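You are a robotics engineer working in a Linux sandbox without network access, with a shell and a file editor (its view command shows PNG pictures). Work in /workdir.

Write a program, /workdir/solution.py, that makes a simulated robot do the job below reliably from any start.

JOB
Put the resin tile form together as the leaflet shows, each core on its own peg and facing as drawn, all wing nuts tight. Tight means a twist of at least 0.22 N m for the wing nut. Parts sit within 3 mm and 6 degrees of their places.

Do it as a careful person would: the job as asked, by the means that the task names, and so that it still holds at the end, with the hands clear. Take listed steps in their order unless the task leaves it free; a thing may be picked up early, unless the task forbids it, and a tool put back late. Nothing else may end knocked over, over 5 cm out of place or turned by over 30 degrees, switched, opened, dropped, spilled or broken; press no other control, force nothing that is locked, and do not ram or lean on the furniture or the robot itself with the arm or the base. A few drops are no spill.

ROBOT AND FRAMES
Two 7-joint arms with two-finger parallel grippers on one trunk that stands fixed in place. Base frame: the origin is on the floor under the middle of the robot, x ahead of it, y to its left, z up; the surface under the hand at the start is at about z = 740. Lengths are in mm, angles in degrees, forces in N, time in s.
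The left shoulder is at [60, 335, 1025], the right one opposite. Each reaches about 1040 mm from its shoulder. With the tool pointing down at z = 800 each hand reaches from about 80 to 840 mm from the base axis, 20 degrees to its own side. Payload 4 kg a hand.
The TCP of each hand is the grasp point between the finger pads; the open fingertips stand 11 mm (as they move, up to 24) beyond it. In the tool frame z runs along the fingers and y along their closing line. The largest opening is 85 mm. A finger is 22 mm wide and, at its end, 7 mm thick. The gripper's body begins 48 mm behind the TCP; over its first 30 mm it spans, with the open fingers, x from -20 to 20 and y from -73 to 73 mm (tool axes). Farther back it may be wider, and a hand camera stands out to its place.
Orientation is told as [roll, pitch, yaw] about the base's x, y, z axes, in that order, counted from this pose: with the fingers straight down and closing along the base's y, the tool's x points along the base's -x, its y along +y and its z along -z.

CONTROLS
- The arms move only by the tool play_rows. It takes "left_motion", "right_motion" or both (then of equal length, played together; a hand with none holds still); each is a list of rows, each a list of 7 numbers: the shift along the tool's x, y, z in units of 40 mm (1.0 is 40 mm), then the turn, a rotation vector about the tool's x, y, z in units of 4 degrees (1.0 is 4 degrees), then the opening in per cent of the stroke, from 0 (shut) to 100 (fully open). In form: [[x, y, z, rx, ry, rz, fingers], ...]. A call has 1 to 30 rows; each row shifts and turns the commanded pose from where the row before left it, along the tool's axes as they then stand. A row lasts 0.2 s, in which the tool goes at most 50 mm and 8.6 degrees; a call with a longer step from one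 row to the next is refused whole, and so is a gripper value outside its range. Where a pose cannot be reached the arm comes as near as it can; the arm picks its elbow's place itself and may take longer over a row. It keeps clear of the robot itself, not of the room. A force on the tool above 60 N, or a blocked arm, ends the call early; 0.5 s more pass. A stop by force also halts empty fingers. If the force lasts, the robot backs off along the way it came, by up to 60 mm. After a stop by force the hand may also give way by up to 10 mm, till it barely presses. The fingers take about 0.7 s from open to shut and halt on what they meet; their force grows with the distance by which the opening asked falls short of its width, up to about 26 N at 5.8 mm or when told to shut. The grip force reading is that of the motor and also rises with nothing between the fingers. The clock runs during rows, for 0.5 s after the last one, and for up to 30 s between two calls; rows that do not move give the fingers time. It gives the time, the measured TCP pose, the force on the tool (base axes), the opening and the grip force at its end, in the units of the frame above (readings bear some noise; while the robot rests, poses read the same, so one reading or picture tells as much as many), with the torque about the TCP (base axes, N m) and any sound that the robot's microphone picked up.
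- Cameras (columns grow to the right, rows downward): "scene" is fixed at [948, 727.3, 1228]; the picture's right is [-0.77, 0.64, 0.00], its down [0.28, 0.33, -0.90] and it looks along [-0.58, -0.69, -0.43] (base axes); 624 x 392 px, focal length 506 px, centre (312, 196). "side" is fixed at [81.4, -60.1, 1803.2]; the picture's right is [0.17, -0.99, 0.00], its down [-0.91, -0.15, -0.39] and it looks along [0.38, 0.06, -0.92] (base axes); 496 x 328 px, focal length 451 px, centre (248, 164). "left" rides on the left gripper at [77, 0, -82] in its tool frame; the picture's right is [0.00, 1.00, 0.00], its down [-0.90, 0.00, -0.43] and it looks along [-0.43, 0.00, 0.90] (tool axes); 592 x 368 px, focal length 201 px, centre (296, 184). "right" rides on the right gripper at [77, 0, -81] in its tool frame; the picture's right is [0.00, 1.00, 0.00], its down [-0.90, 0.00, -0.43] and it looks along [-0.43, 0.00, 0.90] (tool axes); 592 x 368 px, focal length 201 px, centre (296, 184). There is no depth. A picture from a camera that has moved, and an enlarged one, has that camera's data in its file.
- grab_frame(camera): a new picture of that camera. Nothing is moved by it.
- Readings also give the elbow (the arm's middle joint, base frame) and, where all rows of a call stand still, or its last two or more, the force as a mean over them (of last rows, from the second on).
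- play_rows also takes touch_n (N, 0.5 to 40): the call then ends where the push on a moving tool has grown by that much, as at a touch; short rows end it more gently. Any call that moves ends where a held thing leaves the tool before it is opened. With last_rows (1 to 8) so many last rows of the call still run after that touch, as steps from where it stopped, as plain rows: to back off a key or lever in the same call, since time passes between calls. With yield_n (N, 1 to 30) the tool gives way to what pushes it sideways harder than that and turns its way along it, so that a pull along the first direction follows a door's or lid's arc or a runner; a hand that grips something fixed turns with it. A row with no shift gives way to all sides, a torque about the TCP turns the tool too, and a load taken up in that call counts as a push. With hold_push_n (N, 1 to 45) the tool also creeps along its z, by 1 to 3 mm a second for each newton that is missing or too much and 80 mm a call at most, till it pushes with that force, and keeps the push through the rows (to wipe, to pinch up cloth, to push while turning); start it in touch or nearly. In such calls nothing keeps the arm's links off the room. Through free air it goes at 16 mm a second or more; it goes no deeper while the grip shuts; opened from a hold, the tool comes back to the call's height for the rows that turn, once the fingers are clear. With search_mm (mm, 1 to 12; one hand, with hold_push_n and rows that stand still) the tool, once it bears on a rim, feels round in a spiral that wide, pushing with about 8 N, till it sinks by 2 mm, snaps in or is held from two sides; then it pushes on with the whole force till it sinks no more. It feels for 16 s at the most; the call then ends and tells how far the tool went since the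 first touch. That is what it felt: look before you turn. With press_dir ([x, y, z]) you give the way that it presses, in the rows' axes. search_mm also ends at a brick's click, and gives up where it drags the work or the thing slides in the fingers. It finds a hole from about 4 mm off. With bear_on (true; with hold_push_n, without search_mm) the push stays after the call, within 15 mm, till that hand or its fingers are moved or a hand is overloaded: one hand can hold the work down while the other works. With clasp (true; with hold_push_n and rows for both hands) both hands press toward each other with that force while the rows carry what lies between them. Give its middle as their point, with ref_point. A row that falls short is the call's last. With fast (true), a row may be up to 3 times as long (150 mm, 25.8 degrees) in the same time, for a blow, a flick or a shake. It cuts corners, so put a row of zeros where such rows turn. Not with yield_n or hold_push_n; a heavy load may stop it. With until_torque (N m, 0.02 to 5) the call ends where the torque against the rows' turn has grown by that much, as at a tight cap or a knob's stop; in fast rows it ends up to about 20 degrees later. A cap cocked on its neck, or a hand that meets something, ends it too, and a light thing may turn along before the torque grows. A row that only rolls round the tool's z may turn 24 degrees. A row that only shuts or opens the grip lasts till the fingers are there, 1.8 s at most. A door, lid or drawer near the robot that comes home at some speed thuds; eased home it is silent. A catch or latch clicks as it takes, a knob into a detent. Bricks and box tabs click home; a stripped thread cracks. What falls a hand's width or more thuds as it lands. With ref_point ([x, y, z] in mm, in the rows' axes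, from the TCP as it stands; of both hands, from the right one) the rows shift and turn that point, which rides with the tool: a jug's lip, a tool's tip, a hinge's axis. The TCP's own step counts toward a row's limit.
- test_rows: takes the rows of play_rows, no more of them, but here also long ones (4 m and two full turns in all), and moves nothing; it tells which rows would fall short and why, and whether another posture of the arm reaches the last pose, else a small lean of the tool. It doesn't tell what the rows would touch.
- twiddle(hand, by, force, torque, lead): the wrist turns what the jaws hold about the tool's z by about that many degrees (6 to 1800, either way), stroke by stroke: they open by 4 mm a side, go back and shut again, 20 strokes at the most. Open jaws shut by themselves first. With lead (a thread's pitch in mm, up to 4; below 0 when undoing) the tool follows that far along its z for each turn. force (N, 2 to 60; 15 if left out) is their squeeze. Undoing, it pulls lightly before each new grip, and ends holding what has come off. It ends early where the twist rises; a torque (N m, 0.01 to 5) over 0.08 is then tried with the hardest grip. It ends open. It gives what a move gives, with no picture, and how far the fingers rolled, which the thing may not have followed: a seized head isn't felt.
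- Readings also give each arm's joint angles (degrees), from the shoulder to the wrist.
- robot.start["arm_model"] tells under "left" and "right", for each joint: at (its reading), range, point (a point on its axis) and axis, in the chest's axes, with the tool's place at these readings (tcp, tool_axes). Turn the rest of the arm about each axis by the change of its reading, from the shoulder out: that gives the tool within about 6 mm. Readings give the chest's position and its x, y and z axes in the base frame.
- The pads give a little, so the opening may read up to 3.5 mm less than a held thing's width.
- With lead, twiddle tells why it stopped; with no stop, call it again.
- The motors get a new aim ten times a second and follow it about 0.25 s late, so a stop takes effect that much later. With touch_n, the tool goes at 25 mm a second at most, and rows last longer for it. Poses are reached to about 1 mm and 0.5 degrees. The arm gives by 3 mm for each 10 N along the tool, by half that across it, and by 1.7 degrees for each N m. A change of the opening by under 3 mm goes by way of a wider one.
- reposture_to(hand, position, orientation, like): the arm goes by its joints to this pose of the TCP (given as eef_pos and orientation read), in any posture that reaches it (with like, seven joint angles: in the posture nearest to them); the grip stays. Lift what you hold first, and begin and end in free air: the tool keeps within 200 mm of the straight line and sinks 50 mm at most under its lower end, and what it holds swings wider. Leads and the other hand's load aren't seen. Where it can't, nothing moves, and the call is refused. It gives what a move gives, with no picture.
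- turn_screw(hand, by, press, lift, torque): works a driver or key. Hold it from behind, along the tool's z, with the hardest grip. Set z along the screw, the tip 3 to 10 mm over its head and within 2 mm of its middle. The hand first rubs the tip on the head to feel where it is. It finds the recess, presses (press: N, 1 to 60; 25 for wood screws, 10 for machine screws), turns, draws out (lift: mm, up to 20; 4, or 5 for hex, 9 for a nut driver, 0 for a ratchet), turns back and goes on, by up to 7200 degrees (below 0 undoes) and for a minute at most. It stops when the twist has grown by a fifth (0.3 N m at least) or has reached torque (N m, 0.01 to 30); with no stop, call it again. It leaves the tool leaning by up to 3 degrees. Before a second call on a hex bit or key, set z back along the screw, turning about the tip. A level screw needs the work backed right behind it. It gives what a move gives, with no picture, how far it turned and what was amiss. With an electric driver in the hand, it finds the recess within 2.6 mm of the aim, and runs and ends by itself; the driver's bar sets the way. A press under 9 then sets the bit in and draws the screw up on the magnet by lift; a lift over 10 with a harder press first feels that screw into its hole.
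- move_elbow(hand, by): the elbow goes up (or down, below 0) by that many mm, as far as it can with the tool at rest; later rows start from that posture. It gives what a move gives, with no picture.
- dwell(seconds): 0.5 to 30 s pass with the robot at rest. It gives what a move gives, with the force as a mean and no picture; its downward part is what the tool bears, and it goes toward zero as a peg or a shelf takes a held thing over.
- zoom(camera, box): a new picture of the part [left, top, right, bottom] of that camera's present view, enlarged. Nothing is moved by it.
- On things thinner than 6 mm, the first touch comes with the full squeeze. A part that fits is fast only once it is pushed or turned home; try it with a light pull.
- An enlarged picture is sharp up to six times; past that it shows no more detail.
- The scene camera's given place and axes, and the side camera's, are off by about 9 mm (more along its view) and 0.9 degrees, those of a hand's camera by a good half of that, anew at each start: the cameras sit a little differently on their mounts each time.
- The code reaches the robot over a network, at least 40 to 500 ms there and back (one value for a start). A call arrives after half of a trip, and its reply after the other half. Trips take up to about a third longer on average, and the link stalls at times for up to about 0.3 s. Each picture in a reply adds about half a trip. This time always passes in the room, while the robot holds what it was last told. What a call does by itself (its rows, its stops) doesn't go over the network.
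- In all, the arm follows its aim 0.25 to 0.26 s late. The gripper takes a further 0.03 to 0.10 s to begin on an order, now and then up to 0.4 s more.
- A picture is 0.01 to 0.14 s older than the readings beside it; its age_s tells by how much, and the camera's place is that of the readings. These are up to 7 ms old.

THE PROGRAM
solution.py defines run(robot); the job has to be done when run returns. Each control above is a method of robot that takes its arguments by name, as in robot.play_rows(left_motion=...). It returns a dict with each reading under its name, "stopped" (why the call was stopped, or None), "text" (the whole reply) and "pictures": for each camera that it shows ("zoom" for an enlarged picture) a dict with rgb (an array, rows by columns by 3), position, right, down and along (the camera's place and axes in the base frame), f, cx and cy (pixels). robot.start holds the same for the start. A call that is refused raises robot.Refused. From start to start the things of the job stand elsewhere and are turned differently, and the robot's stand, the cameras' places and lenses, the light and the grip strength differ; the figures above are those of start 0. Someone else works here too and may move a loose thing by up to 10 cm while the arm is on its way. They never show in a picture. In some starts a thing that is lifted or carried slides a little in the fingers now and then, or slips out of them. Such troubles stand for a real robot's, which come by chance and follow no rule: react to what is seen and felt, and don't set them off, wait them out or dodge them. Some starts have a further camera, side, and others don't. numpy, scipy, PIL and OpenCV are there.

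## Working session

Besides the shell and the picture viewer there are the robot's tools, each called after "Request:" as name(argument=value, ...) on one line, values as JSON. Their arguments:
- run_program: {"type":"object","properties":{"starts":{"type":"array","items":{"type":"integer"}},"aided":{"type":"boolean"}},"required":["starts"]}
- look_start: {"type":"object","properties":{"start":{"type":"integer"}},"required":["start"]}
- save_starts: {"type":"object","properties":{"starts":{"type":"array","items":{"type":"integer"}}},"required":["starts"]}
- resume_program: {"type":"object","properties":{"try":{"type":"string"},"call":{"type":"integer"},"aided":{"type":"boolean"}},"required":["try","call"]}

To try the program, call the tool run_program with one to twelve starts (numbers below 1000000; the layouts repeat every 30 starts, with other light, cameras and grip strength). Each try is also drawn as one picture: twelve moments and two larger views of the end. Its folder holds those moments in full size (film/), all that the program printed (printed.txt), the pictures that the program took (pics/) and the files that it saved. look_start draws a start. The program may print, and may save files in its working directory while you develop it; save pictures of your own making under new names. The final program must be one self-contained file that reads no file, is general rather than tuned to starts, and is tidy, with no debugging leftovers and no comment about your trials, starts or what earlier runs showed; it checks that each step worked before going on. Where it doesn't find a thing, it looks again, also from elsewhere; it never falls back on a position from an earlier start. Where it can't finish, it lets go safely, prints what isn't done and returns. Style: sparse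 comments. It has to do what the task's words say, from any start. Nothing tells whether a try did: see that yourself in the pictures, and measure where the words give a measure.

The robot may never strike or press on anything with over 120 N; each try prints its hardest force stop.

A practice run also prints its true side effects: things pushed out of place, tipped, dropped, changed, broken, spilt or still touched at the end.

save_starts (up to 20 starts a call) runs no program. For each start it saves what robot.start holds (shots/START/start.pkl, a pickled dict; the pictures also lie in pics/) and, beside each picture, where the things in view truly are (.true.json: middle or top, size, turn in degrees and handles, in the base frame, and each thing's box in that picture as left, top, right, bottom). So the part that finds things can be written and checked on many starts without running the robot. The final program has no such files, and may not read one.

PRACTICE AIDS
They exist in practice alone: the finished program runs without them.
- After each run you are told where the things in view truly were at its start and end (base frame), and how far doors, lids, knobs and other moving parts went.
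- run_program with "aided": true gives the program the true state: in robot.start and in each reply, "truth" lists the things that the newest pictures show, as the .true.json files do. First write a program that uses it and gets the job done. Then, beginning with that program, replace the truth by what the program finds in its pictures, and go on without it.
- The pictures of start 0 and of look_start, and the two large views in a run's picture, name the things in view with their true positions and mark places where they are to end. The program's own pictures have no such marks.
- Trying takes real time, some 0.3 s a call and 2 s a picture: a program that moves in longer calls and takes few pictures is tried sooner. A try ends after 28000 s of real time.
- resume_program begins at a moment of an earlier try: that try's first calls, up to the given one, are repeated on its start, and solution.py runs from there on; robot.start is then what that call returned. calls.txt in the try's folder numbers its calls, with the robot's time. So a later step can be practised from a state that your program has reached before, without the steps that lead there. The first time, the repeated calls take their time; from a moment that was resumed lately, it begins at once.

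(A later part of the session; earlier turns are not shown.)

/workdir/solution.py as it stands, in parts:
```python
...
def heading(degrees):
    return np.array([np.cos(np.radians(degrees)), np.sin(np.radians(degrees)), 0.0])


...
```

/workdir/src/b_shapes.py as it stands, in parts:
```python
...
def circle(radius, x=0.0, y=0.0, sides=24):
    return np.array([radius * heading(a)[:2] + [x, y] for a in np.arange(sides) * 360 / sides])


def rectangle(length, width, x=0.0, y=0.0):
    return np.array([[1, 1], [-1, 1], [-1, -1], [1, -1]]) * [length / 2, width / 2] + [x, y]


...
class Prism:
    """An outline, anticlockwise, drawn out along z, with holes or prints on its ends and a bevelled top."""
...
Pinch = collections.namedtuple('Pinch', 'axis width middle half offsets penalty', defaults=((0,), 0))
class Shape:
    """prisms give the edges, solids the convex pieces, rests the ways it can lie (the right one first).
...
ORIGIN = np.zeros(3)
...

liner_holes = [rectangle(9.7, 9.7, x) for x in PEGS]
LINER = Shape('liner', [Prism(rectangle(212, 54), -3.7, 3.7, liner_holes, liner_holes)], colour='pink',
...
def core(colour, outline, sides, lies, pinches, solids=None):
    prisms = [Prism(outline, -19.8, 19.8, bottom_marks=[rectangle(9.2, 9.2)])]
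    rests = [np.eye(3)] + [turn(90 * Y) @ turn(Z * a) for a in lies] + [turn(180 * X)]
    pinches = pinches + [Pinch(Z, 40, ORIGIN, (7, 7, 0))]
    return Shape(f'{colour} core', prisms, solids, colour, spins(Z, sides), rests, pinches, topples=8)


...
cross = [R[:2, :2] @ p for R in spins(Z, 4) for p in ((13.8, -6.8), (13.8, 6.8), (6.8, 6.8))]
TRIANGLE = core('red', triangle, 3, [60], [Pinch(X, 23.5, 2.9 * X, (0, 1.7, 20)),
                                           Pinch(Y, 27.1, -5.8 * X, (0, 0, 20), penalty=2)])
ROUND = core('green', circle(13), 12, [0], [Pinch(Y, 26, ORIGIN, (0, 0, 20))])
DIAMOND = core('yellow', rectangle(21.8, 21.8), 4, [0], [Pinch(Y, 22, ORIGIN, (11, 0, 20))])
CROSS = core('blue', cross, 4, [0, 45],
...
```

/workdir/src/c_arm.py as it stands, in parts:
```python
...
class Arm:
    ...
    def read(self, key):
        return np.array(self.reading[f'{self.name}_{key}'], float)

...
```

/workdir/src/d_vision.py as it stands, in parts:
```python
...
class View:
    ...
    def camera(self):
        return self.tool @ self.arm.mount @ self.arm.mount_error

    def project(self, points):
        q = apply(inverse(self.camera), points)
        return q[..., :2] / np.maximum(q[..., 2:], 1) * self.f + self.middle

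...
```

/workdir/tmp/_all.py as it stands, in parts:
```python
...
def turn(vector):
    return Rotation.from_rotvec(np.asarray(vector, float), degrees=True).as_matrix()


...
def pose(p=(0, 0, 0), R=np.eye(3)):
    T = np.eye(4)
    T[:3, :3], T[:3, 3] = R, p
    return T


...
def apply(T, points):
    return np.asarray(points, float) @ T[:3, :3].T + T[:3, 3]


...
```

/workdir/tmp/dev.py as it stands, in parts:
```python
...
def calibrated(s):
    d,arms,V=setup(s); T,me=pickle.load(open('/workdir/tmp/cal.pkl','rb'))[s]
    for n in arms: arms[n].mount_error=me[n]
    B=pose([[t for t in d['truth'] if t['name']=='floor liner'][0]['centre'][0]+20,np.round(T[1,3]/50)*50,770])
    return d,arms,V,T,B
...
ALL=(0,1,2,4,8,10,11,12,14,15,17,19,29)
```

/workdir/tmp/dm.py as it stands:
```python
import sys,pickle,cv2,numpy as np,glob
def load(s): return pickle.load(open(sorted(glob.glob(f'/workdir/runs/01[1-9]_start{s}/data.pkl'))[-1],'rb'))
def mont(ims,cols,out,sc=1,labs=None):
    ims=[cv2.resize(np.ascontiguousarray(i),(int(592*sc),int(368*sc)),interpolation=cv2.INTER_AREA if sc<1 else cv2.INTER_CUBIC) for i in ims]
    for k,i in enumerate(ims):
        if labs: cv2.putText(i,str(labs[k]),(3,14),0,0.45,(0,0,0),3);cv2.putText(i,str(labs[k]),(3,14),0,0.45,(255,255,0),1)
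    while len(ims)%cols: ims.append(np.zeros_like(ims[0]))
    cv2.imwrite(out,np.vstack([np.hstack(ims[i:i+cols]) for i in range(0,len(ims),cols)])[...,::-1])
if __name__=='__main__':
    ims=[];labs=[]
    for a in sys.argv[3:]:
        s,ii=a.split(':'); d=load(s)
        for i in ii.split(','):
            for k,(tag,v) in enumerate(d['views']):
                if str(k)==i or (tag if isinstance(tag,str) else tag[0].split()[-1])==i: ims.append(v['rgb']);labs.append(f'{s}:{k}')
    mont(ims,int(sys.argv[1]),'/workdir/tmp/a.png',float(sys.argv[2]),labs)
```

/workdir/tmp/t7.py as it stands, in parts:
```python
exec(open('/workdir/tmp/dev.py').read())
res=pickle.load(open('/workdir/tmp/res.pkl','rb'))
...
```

View /workdir/tmp/a.png

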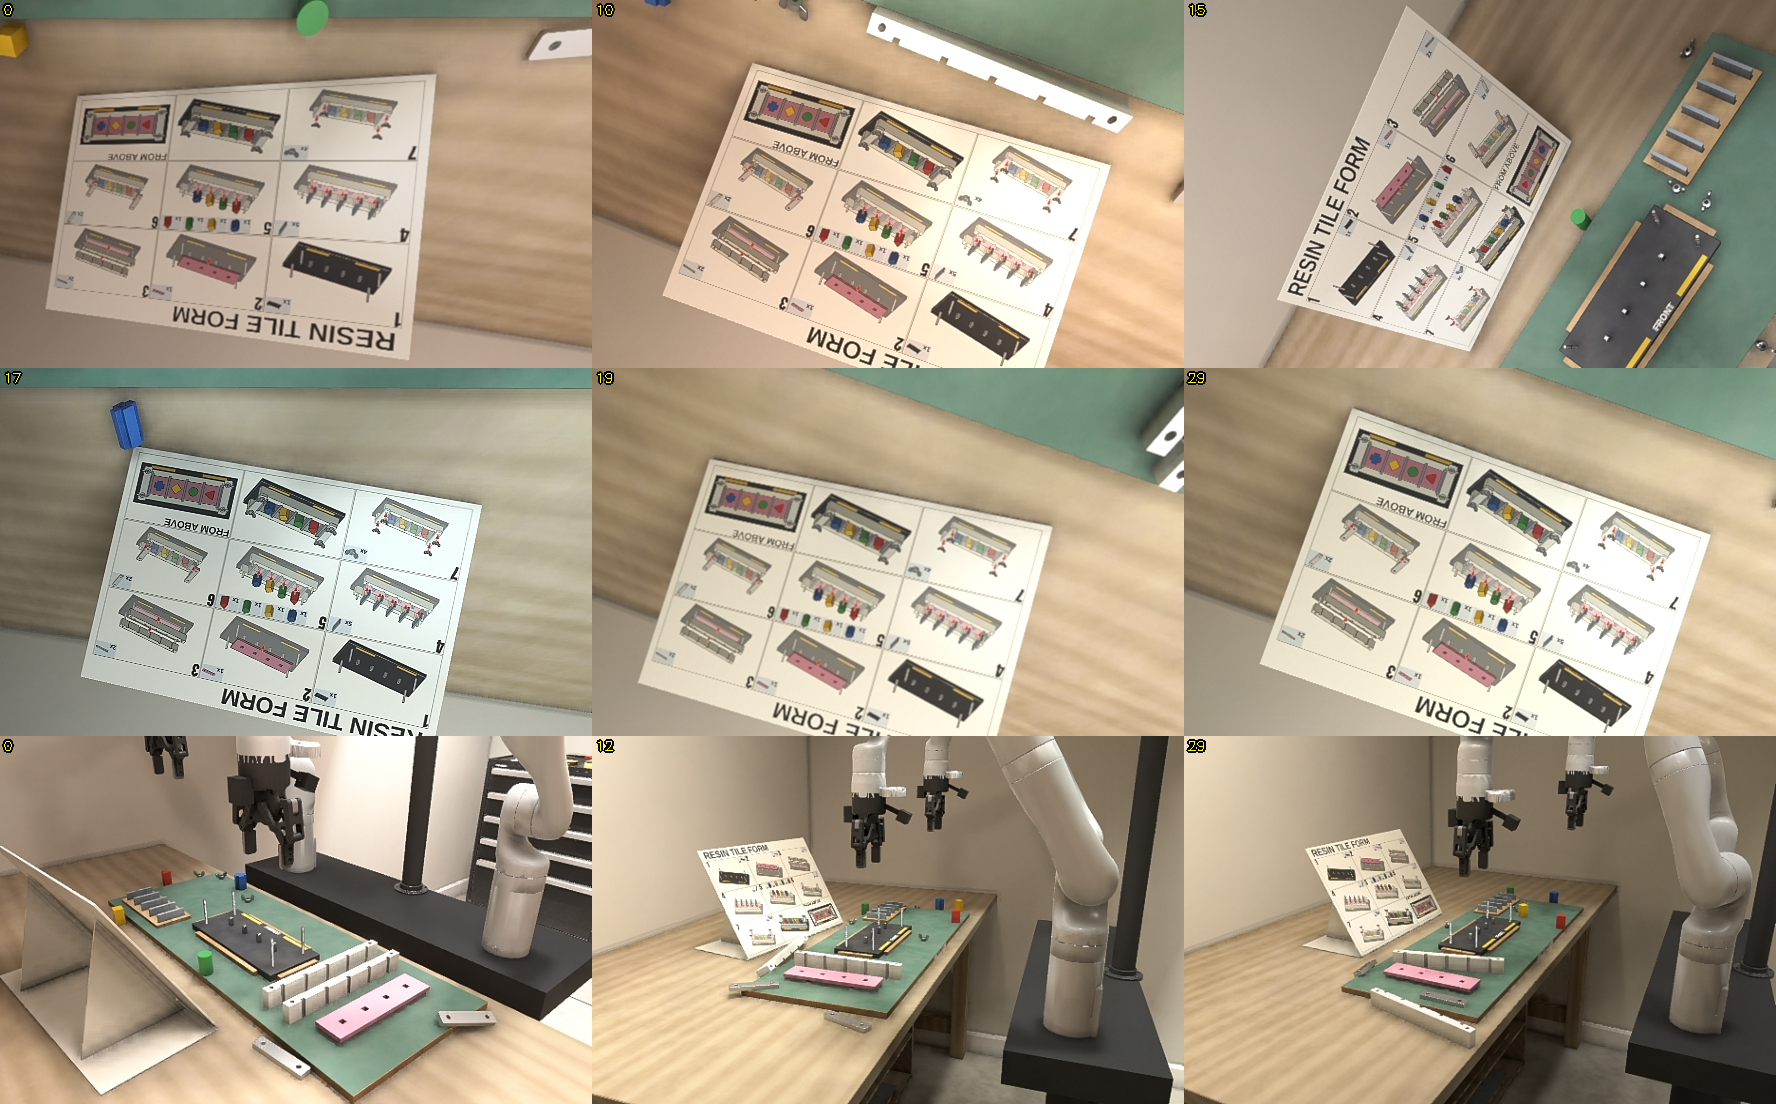

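```bash
cd /workdir && cat > tmp/t8.py <<'E'
exec(open('/workdir/tmp/dev.py').read())
for s,uv in ((15,[(1469-1184,350),(1571-1184,141),(1407-1184,7),(1278-1184,299)]),(0,[(437,74),(77,96),(46,309),(409,358)])):
    d,arms,V,T,B=calibrated(s); v=[v for v in V if v.tag=='leaflet'][0]; uv=np.array(uv,float)
    def P(x): return pose([x[0],x[1],741],turn(Z*(x[2]-90))@turn(X*x[3]))
    def f(x): return (v.project(apply(P(x),[[-x[4]/2,0,0],[x[4]/2,0,0],[x[4]/2,x[5],0],[-x[4]/2,x[5],0]]))-uv).ravel()
    r=least_squares(f,[B[0,3]+220,0,0,50,420,297]); print(r.x,r.fun,B[:3,3])
x=r.x;k=3
G=np.stack([*np.meshgrid(np.arange(-215,215,1/k),np.arange(305,-5,-1/k)),np.zeros((310*k,430*k))],-1)
uv=v.project(apply(P(x),G)).astype(np.float32); im=cv2.remap(v.rgb,uv[...,0],uv[...,1],cv2.INTER_CUBIC)
for a in range(-200,201,20): im[::6,int((a+215)*k)]=(255,0,0); cv2.putText(im,str(a),(int((a+215)*k),12),0,.4,(255,255,0))
for a in range(0,301,20): im[int((305-a)*k),::6]=(255,0,0); cv2.putText(im,str(a),(0,int((305-a)*k)),0,.4,(255,255,0))
cv2.imwrite('/workdir/tmp/a.png',im[...,::-1])
E
python3 tmp/t8.py
```

```text
[849.88 -61.34   6.69  59.87 421.82 300.05] [ 0.04  0.55 -0.43  0.25  0.06 -0.3   0.24 -0.28] [ 612. -100.  770.]
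[674.98 -31.58   5.59  59.63 425.59 301.9 ] [-0.08 -0.33 -0.04  0.42  0.21 -1.02 -0.05  0.77] [462.  -0. 770.]
```

View /workdir/tmp/a.png

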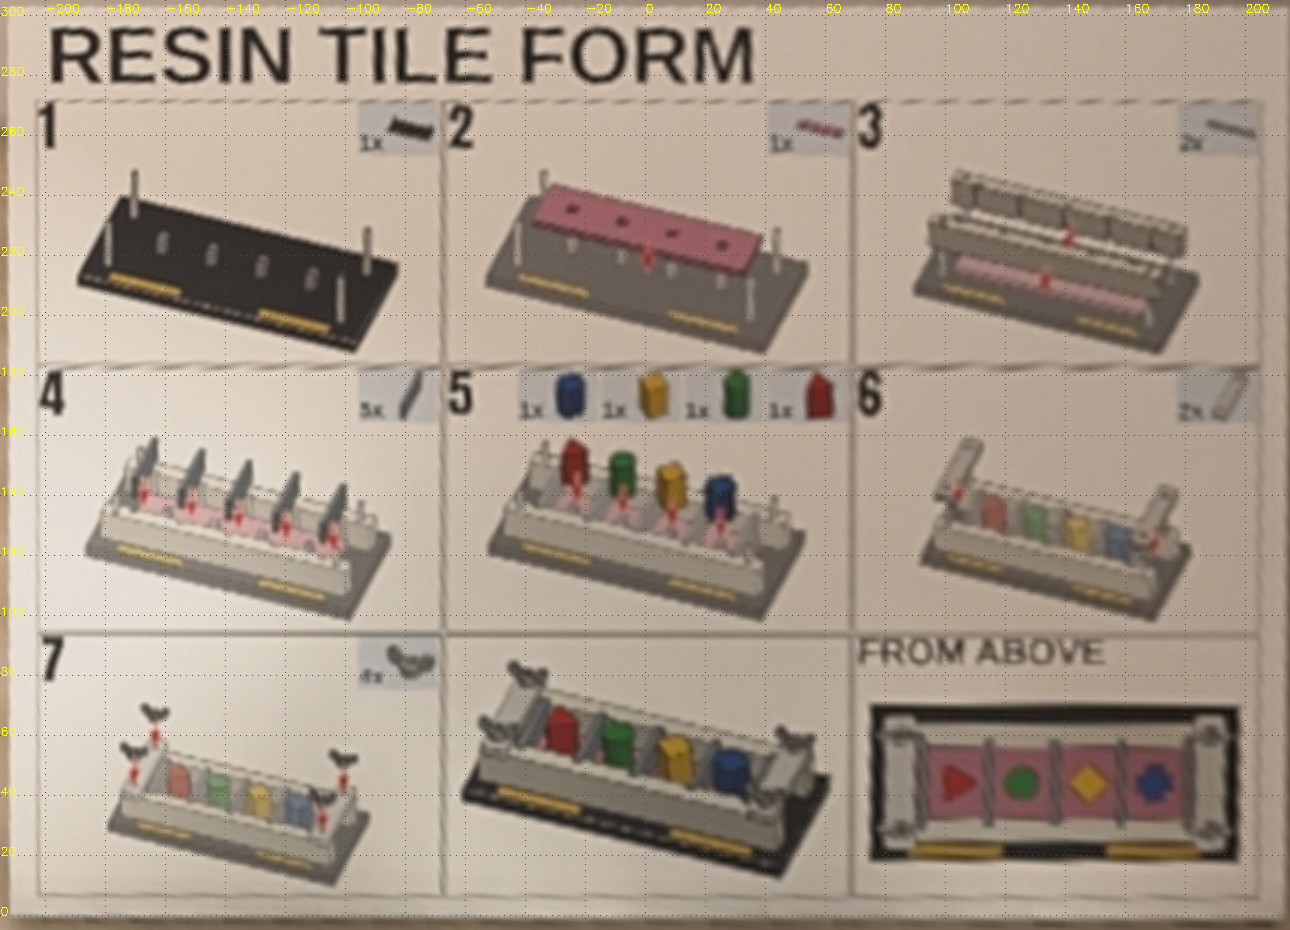

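```bash
cd /workdir && python3 - <<'E'
s=open('src/b_shapes.py').read()
s=s.replace("liner_holes =","""PLAN, PLAN_SCALE = np.array([133.8, -106, 0]), 0.434
LEAFLET = Shape('leaflet', [Prism(rectangle(420, 297), -2, 0,
                                  [rectangle(121, 51.8, *PLAN[:2]), rectangle(402, 86, 0, -13), rectangle(134, 260, 0, -13)])],
                rests=[turn(60 * X)])

liner_holes =""",1)
open('src/b_shapes.py','w').write(s)
E
cat > tmp/t8.py <<'E'
exec(open('/workdir/tmp/dev.py').read())
ims=[];labs=[]
for s in ALL:
    d,arms,V,T,B=calibrated(s)
    for t in d['truth']:
        if 'core' in t['name'] and t['tilt']>20:
            c=np.array(t['centre']); ax=None
            for v in V:
                if v.tag==(t['name'],tuple(c)):
                    m=v.project(c); h=v.f/np.linalg.norm(c-v.camera[:3,3])*30
                    ims.append(cv2.getRectSubPix(v.rgb,(int(h*3.2),int(2*h)),tuple(m)));labs.append(s)
mont(ims,6,'/workdir/tmp/a.png',.5,labs)
E
python3 tmp/t8.py; grep -n -i -B3 -A32 "def nut\|def screw\|def stroke" runs/010_start60/solution.py | head -80
```

```text
(no output)
```

View /workdir/tmp/a.png

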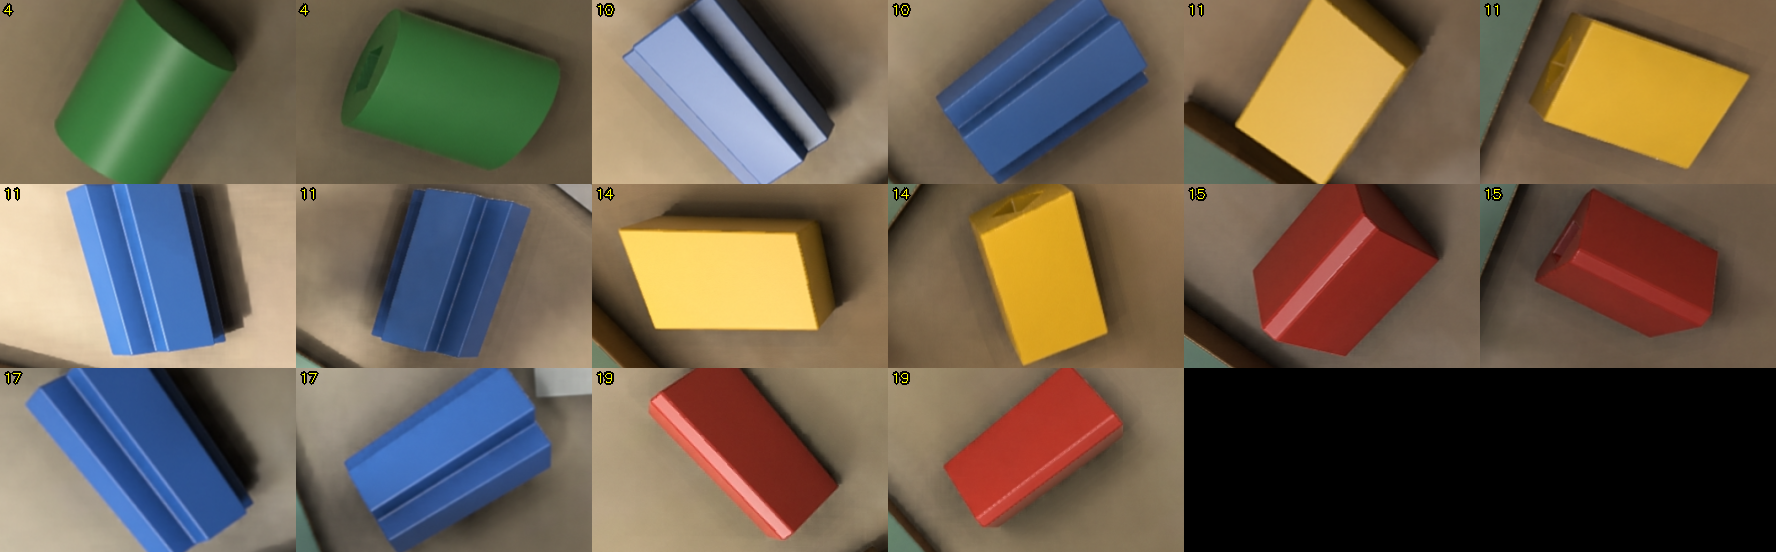

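```bash
cd /workdir && python3 - <<'E'
s=open('src/b_shapes.py').read()
s=s.replace("TRIANGLE = core('red', triangle, 3, [60], [Pinch(X, 23.5, 2.9 * X, (0, 1.7, 20)),\n                                           Pinch(Y, 27.1, -5.8 * X, (0, 0, 20), penalty=2)])",
"TRIANGLE = core('red', triangle, 3, [60, 180, 300],\n                [Pinch(X, 23.5, 2.9 * X, (0, 1.7, 20)), Pinch(Y, 27.1, -5.8 * X, (0, 0, 20), penalty=2)])")
s=s.replace("circle(13), 12, [0],","circle(13), 12, [0, 30, 60],")
s=s.replace("DIAMOND = core('yellow', rectangle(21.8, 21.8), 4, [0], [Pinch(Y, 22, ORIGIN, (11, 0, 20))])",
"DIAMOND = core('yellow', circle(15.4, sides=4), 4, [45], [Pinch(heading(45), 22, ORIGIN, (8, 8, 20))],\n               [Prism(rectangle(21.8, 21.8), -19.8, 19.8, frame=pose(R=turn(45 * Z)))])")
open('src/b_shapes.py','w').write(s)
E
tail -42 runs/010_start60/solution.py; tail -25 runs/010_start60/printed.txt | cut -c1-200
```

```text
        try: p=robot.zoom(camera='scene',box=[float(max(0,u-w*1.6)),float(max(0,v-w)),float(min(624,u+w*1.6)),float(min(392,v+w))])['pictures']['zoom']
        except Exception as e: print(e); return
        p['tcp']=(L.p,L.R); p['w']=L.get('grip_width'); pics.append(p)
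    T=Rot.from_rotvec(np.radians(el)*np.array([np.sin(np.radians(az)),-np.cos(np.radians(az)),0])).as_matrix()
    P=np.array([480,250,900.])
    for w in (85,45,14):
        L.go(P,T@rpy(0,0,(az%180)),w=w,still=3); shot(70,-40)
    L.go(P,T@rpy(0,0,(az%180)+90),still=3); shot(70,-40); shot(150,-120)
    pickle.dump(pics,open('grip.pkl','wb'))
    L.go([442,194,900],rpy())
    for y,side in ((194,1),(246,-1)):
        L.go([442,y,900],rpy(),w=36); z=789-20+tip(16)
        L.go([442,y,z+25],rpy()); L.go([442,y,z],rpy(),touch_n=5); L.grip(0)
        off=L.p-[442,y,772]; off[1]=0
        L.by([0,0,110],4,still=3)
        yaw=90 if side==1 else 270
        o=rpy(0,0,yaw)@R0@off; R=rpy(0,0,yaw+.26)
        if side<0: L.go(plate(0,100,110)+o,rpy(0,0,135))
        L.go(plate(36*side,0,110)+o,R); L.go(plate(36*side,0,77)+o,R); L.go(plate(36*side,0,77)+o,R)
        L.by([0,0,-64],10,touch_n=10); L.say('wall in'); L.grip(30); L.by([0,0,70],2)
        if side<0: L.go(plate(0,100,150),rpy(0,0,135))
    h=L; c=np.array([620.85,294.5,745]); R=rpy(0,0,96.6); z=741+tip(22)
    h.go([*c[:2],900],R,w=42); h.go([*c[:2],z+16],R); h.go([*c[:2],z],R,touch_n=5); h.grip(0); h.say('bar shut')
    off=R.T@(h.p-c); off[1]=0; h.by([0,0,130],4); R=rpy(0,0,.26); off=R@off
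    h.go(plate(0,117,100)+off,R); h.go(plate(0,117,66)+off,R); h.go(plate(0,117,66)+off,R); h.zoom(plate(0,117,60),70)
    h.by([0,0,-31],8,touch_n=8); print('bar',h.p-plate(0,117,39)-off); h.grip(30); h.by([0,0,60],2); h.go([420,350,950],rpy(0,0,45))
    h=Rh; c=np.array([325.2,-457.9,740]); R=rpy(0,0,-52); z=742+tip(14)
    h.go([*c[:2],900],R,w=30); h.go([*c[:2],z+20],R); h.go([*c[:2],z],R,touch_n=5); h.grip(0); h.say('nut shut')
    off=R.T@(h.p-c); off[1]=0; h.by([0,0,130],4); R=rpy(0,0,0); off=R@off; S=plate(-36,117,0)
    h.go(S+[0,0,100]+off,R); h.go(S+[0,0,61]+off,R); h.go(S+[0,0,61]+off,R)
    h.by([0,0,-12],6,touch_n=4); print('nut',h.p-S-off); h.zoom(S+[0,0,60],30)
    for i in range(2):
        h.play([[0,0,0,0,0,5.625,0]]*8,hold_push_n=4); h.say('turn'); print('nut',h.p-S-off)
        h.grip(44); h.play([[0,0,0,0,0,-5.625,h.g]]*8+[[0]*6+[h.g]]); h.grip(0); h.say('regrip')
    for i in range(26):
        h.play([[0,0,.5/8/40,0,0,5.625,0]]*8,until_torque=.3); h.say('turn')
        if h.last['stopped']: print(h.last['stopped']); break
        g=44/.85
        h.play([[0]*6+[g]]+[[0,0,0,0,0,-5.625,g]]*8+[[0]*6+[g]]+[[0]*7])
        if i%6==0: h.zoom(S+[0,0,55],30)
    h.last=robot.dwell(seconds=.5); h.say('dwell'); h.zoom(S+[0,0,55],30)
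    print('clock',time.time()-t0)
bar shut t 70.2 [620.  295.5 776.8] [ 0.  -0.6 96.8] F [ 0.2 -0.2  0.1] T [-0.03  0.02  0.  ] w 0.0 19.5  
bar [-1.46 -0.   -5.5 ]
nut shut t 89.2 [ 327.3 -458.2  765.3] [  0.2  -0.2 -52.2] F [-0.2 -1.1  0.2] T [ 0.01 -0.01  0.  ] w 14.5 23.6  
nut [ 0.6   0.16 55.8 ]
turn t 103.2 [424.3 117.1 844.6] [  -0.2   -0.7 -179.9] F [-3.2  0.5  2.8] T [0.   0.07 0.02] w 14.5 24.3  
nut [-2.6   1.16 49.  ]
regrip t 109.7 [427.9 116.6 843.3] [0.2 0.3 0. ] F [1.2 2.7 0.3] T [0.03 0.01 0.02] w 14.5 23.9  
turn t 115.0 [425.4 116.8 842.3] [   0.    -0.5 -180. ] F [-4.1  0.8  3.3] T [0.01 0.09 0.03] w 14.5 23.6  
nut [-1.5   0.86 46.7 ]
regrip t 121.6 [428.  116.  840.4] [ 0.3  0.2 -0.1] F [-0.5  3.3  0.7] T [0.06 0.02 0.  ] w 14.5 23.1  
turn t 124.4 [425.6 116.6 839.6] [ -0.1  -0.4 179.6] F [-4.6 -1.9 -0.2] T [-0.01  0.04  0.03] w 14.5 24.2  
turn t 133.0 [425.4 116.5 839.4] [ -0.2  -0.4 179.8] F [-3.9 -1.5  0.4] T [0.   0.05 0.03] w 14.5 24.1  
turn t 140.8 [425.7 116.7 838.5] [ -0.4  -0.4 179.8] F [-3.2 -1.7  0. ] T [-0.01  0.08  0.  ] w 14.5 23.3  
turn t 148.2 [426.5 116.3 837.4] [  -0.2   -0.3 -180. ] F [-2.4 -3.   0.2] T [0.06 0.02 0.  ] w 14.5 23.5  
turn t 155.4 [426.1 116.5 836.9] [ -0.3  -0.5 179.8] F [-4.1 -1.8 -0.9] T [-0.01  0.11  0.03] w 14.5 23.9  
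turn t 163.1 [426.9 116.3 836.1] [ -0.3  -0.2 179.9] F [-1.9 -0.8  0.8] T [0.06 0.08 0.02] w 14.5 23.7  
turn t 170.3 [425.9 116.6 835.5] [ -0.1  -0.3 179.6] F [-5.1 -2.9  0.3] T [-0.01  0.13 -0.01] w 14.5 23.4  
turn t 178.8 [426.1 116.3 834.3] [ -0.2  -0.2 179.6] F [-4.5 -3.1 -0.9] T [0.02 0.09 0.02] w 14.7 23.8  
turn t 187.1 [427.  116.4 834.1] [  -0.3   -0.4 -179.9] F [-2.   1.3  0.1] T [0.03 0.07 0.01] w 14.5 23.6  
turn t 194.5 [425.9 116.3 832.4] [  -0.3   -0.4 -179.9] F [-2.8 -0.8  0.1] T [ 0.05  0.04 -0.01] w 14.5 23.6  
STOP stopped in row 4 (right hand): the torque grew by the amount asked; the commanded pose is now the measured one [427.2 116.1 832.4]
turn t 201.0 [427.2 116.1 832.4] [ -0.3   0.2 -59.3] F [-0.4  1.   0.3] T [-0.06 -0.01  0.24] w 15.1 23.8 stopped in row 4  
stopped in row 4 (right hand): the torque grew by the amount asked; the commanded pose is now the measured one
dwell t 202.1 [427.2 116.1 832.4] [ -0.4   0.2 -59.6] F [-0.2  0.5 -1. ] T [-0.03  0.02  0.26] w 15.1 23.8  
clock 267.9334542751312
```

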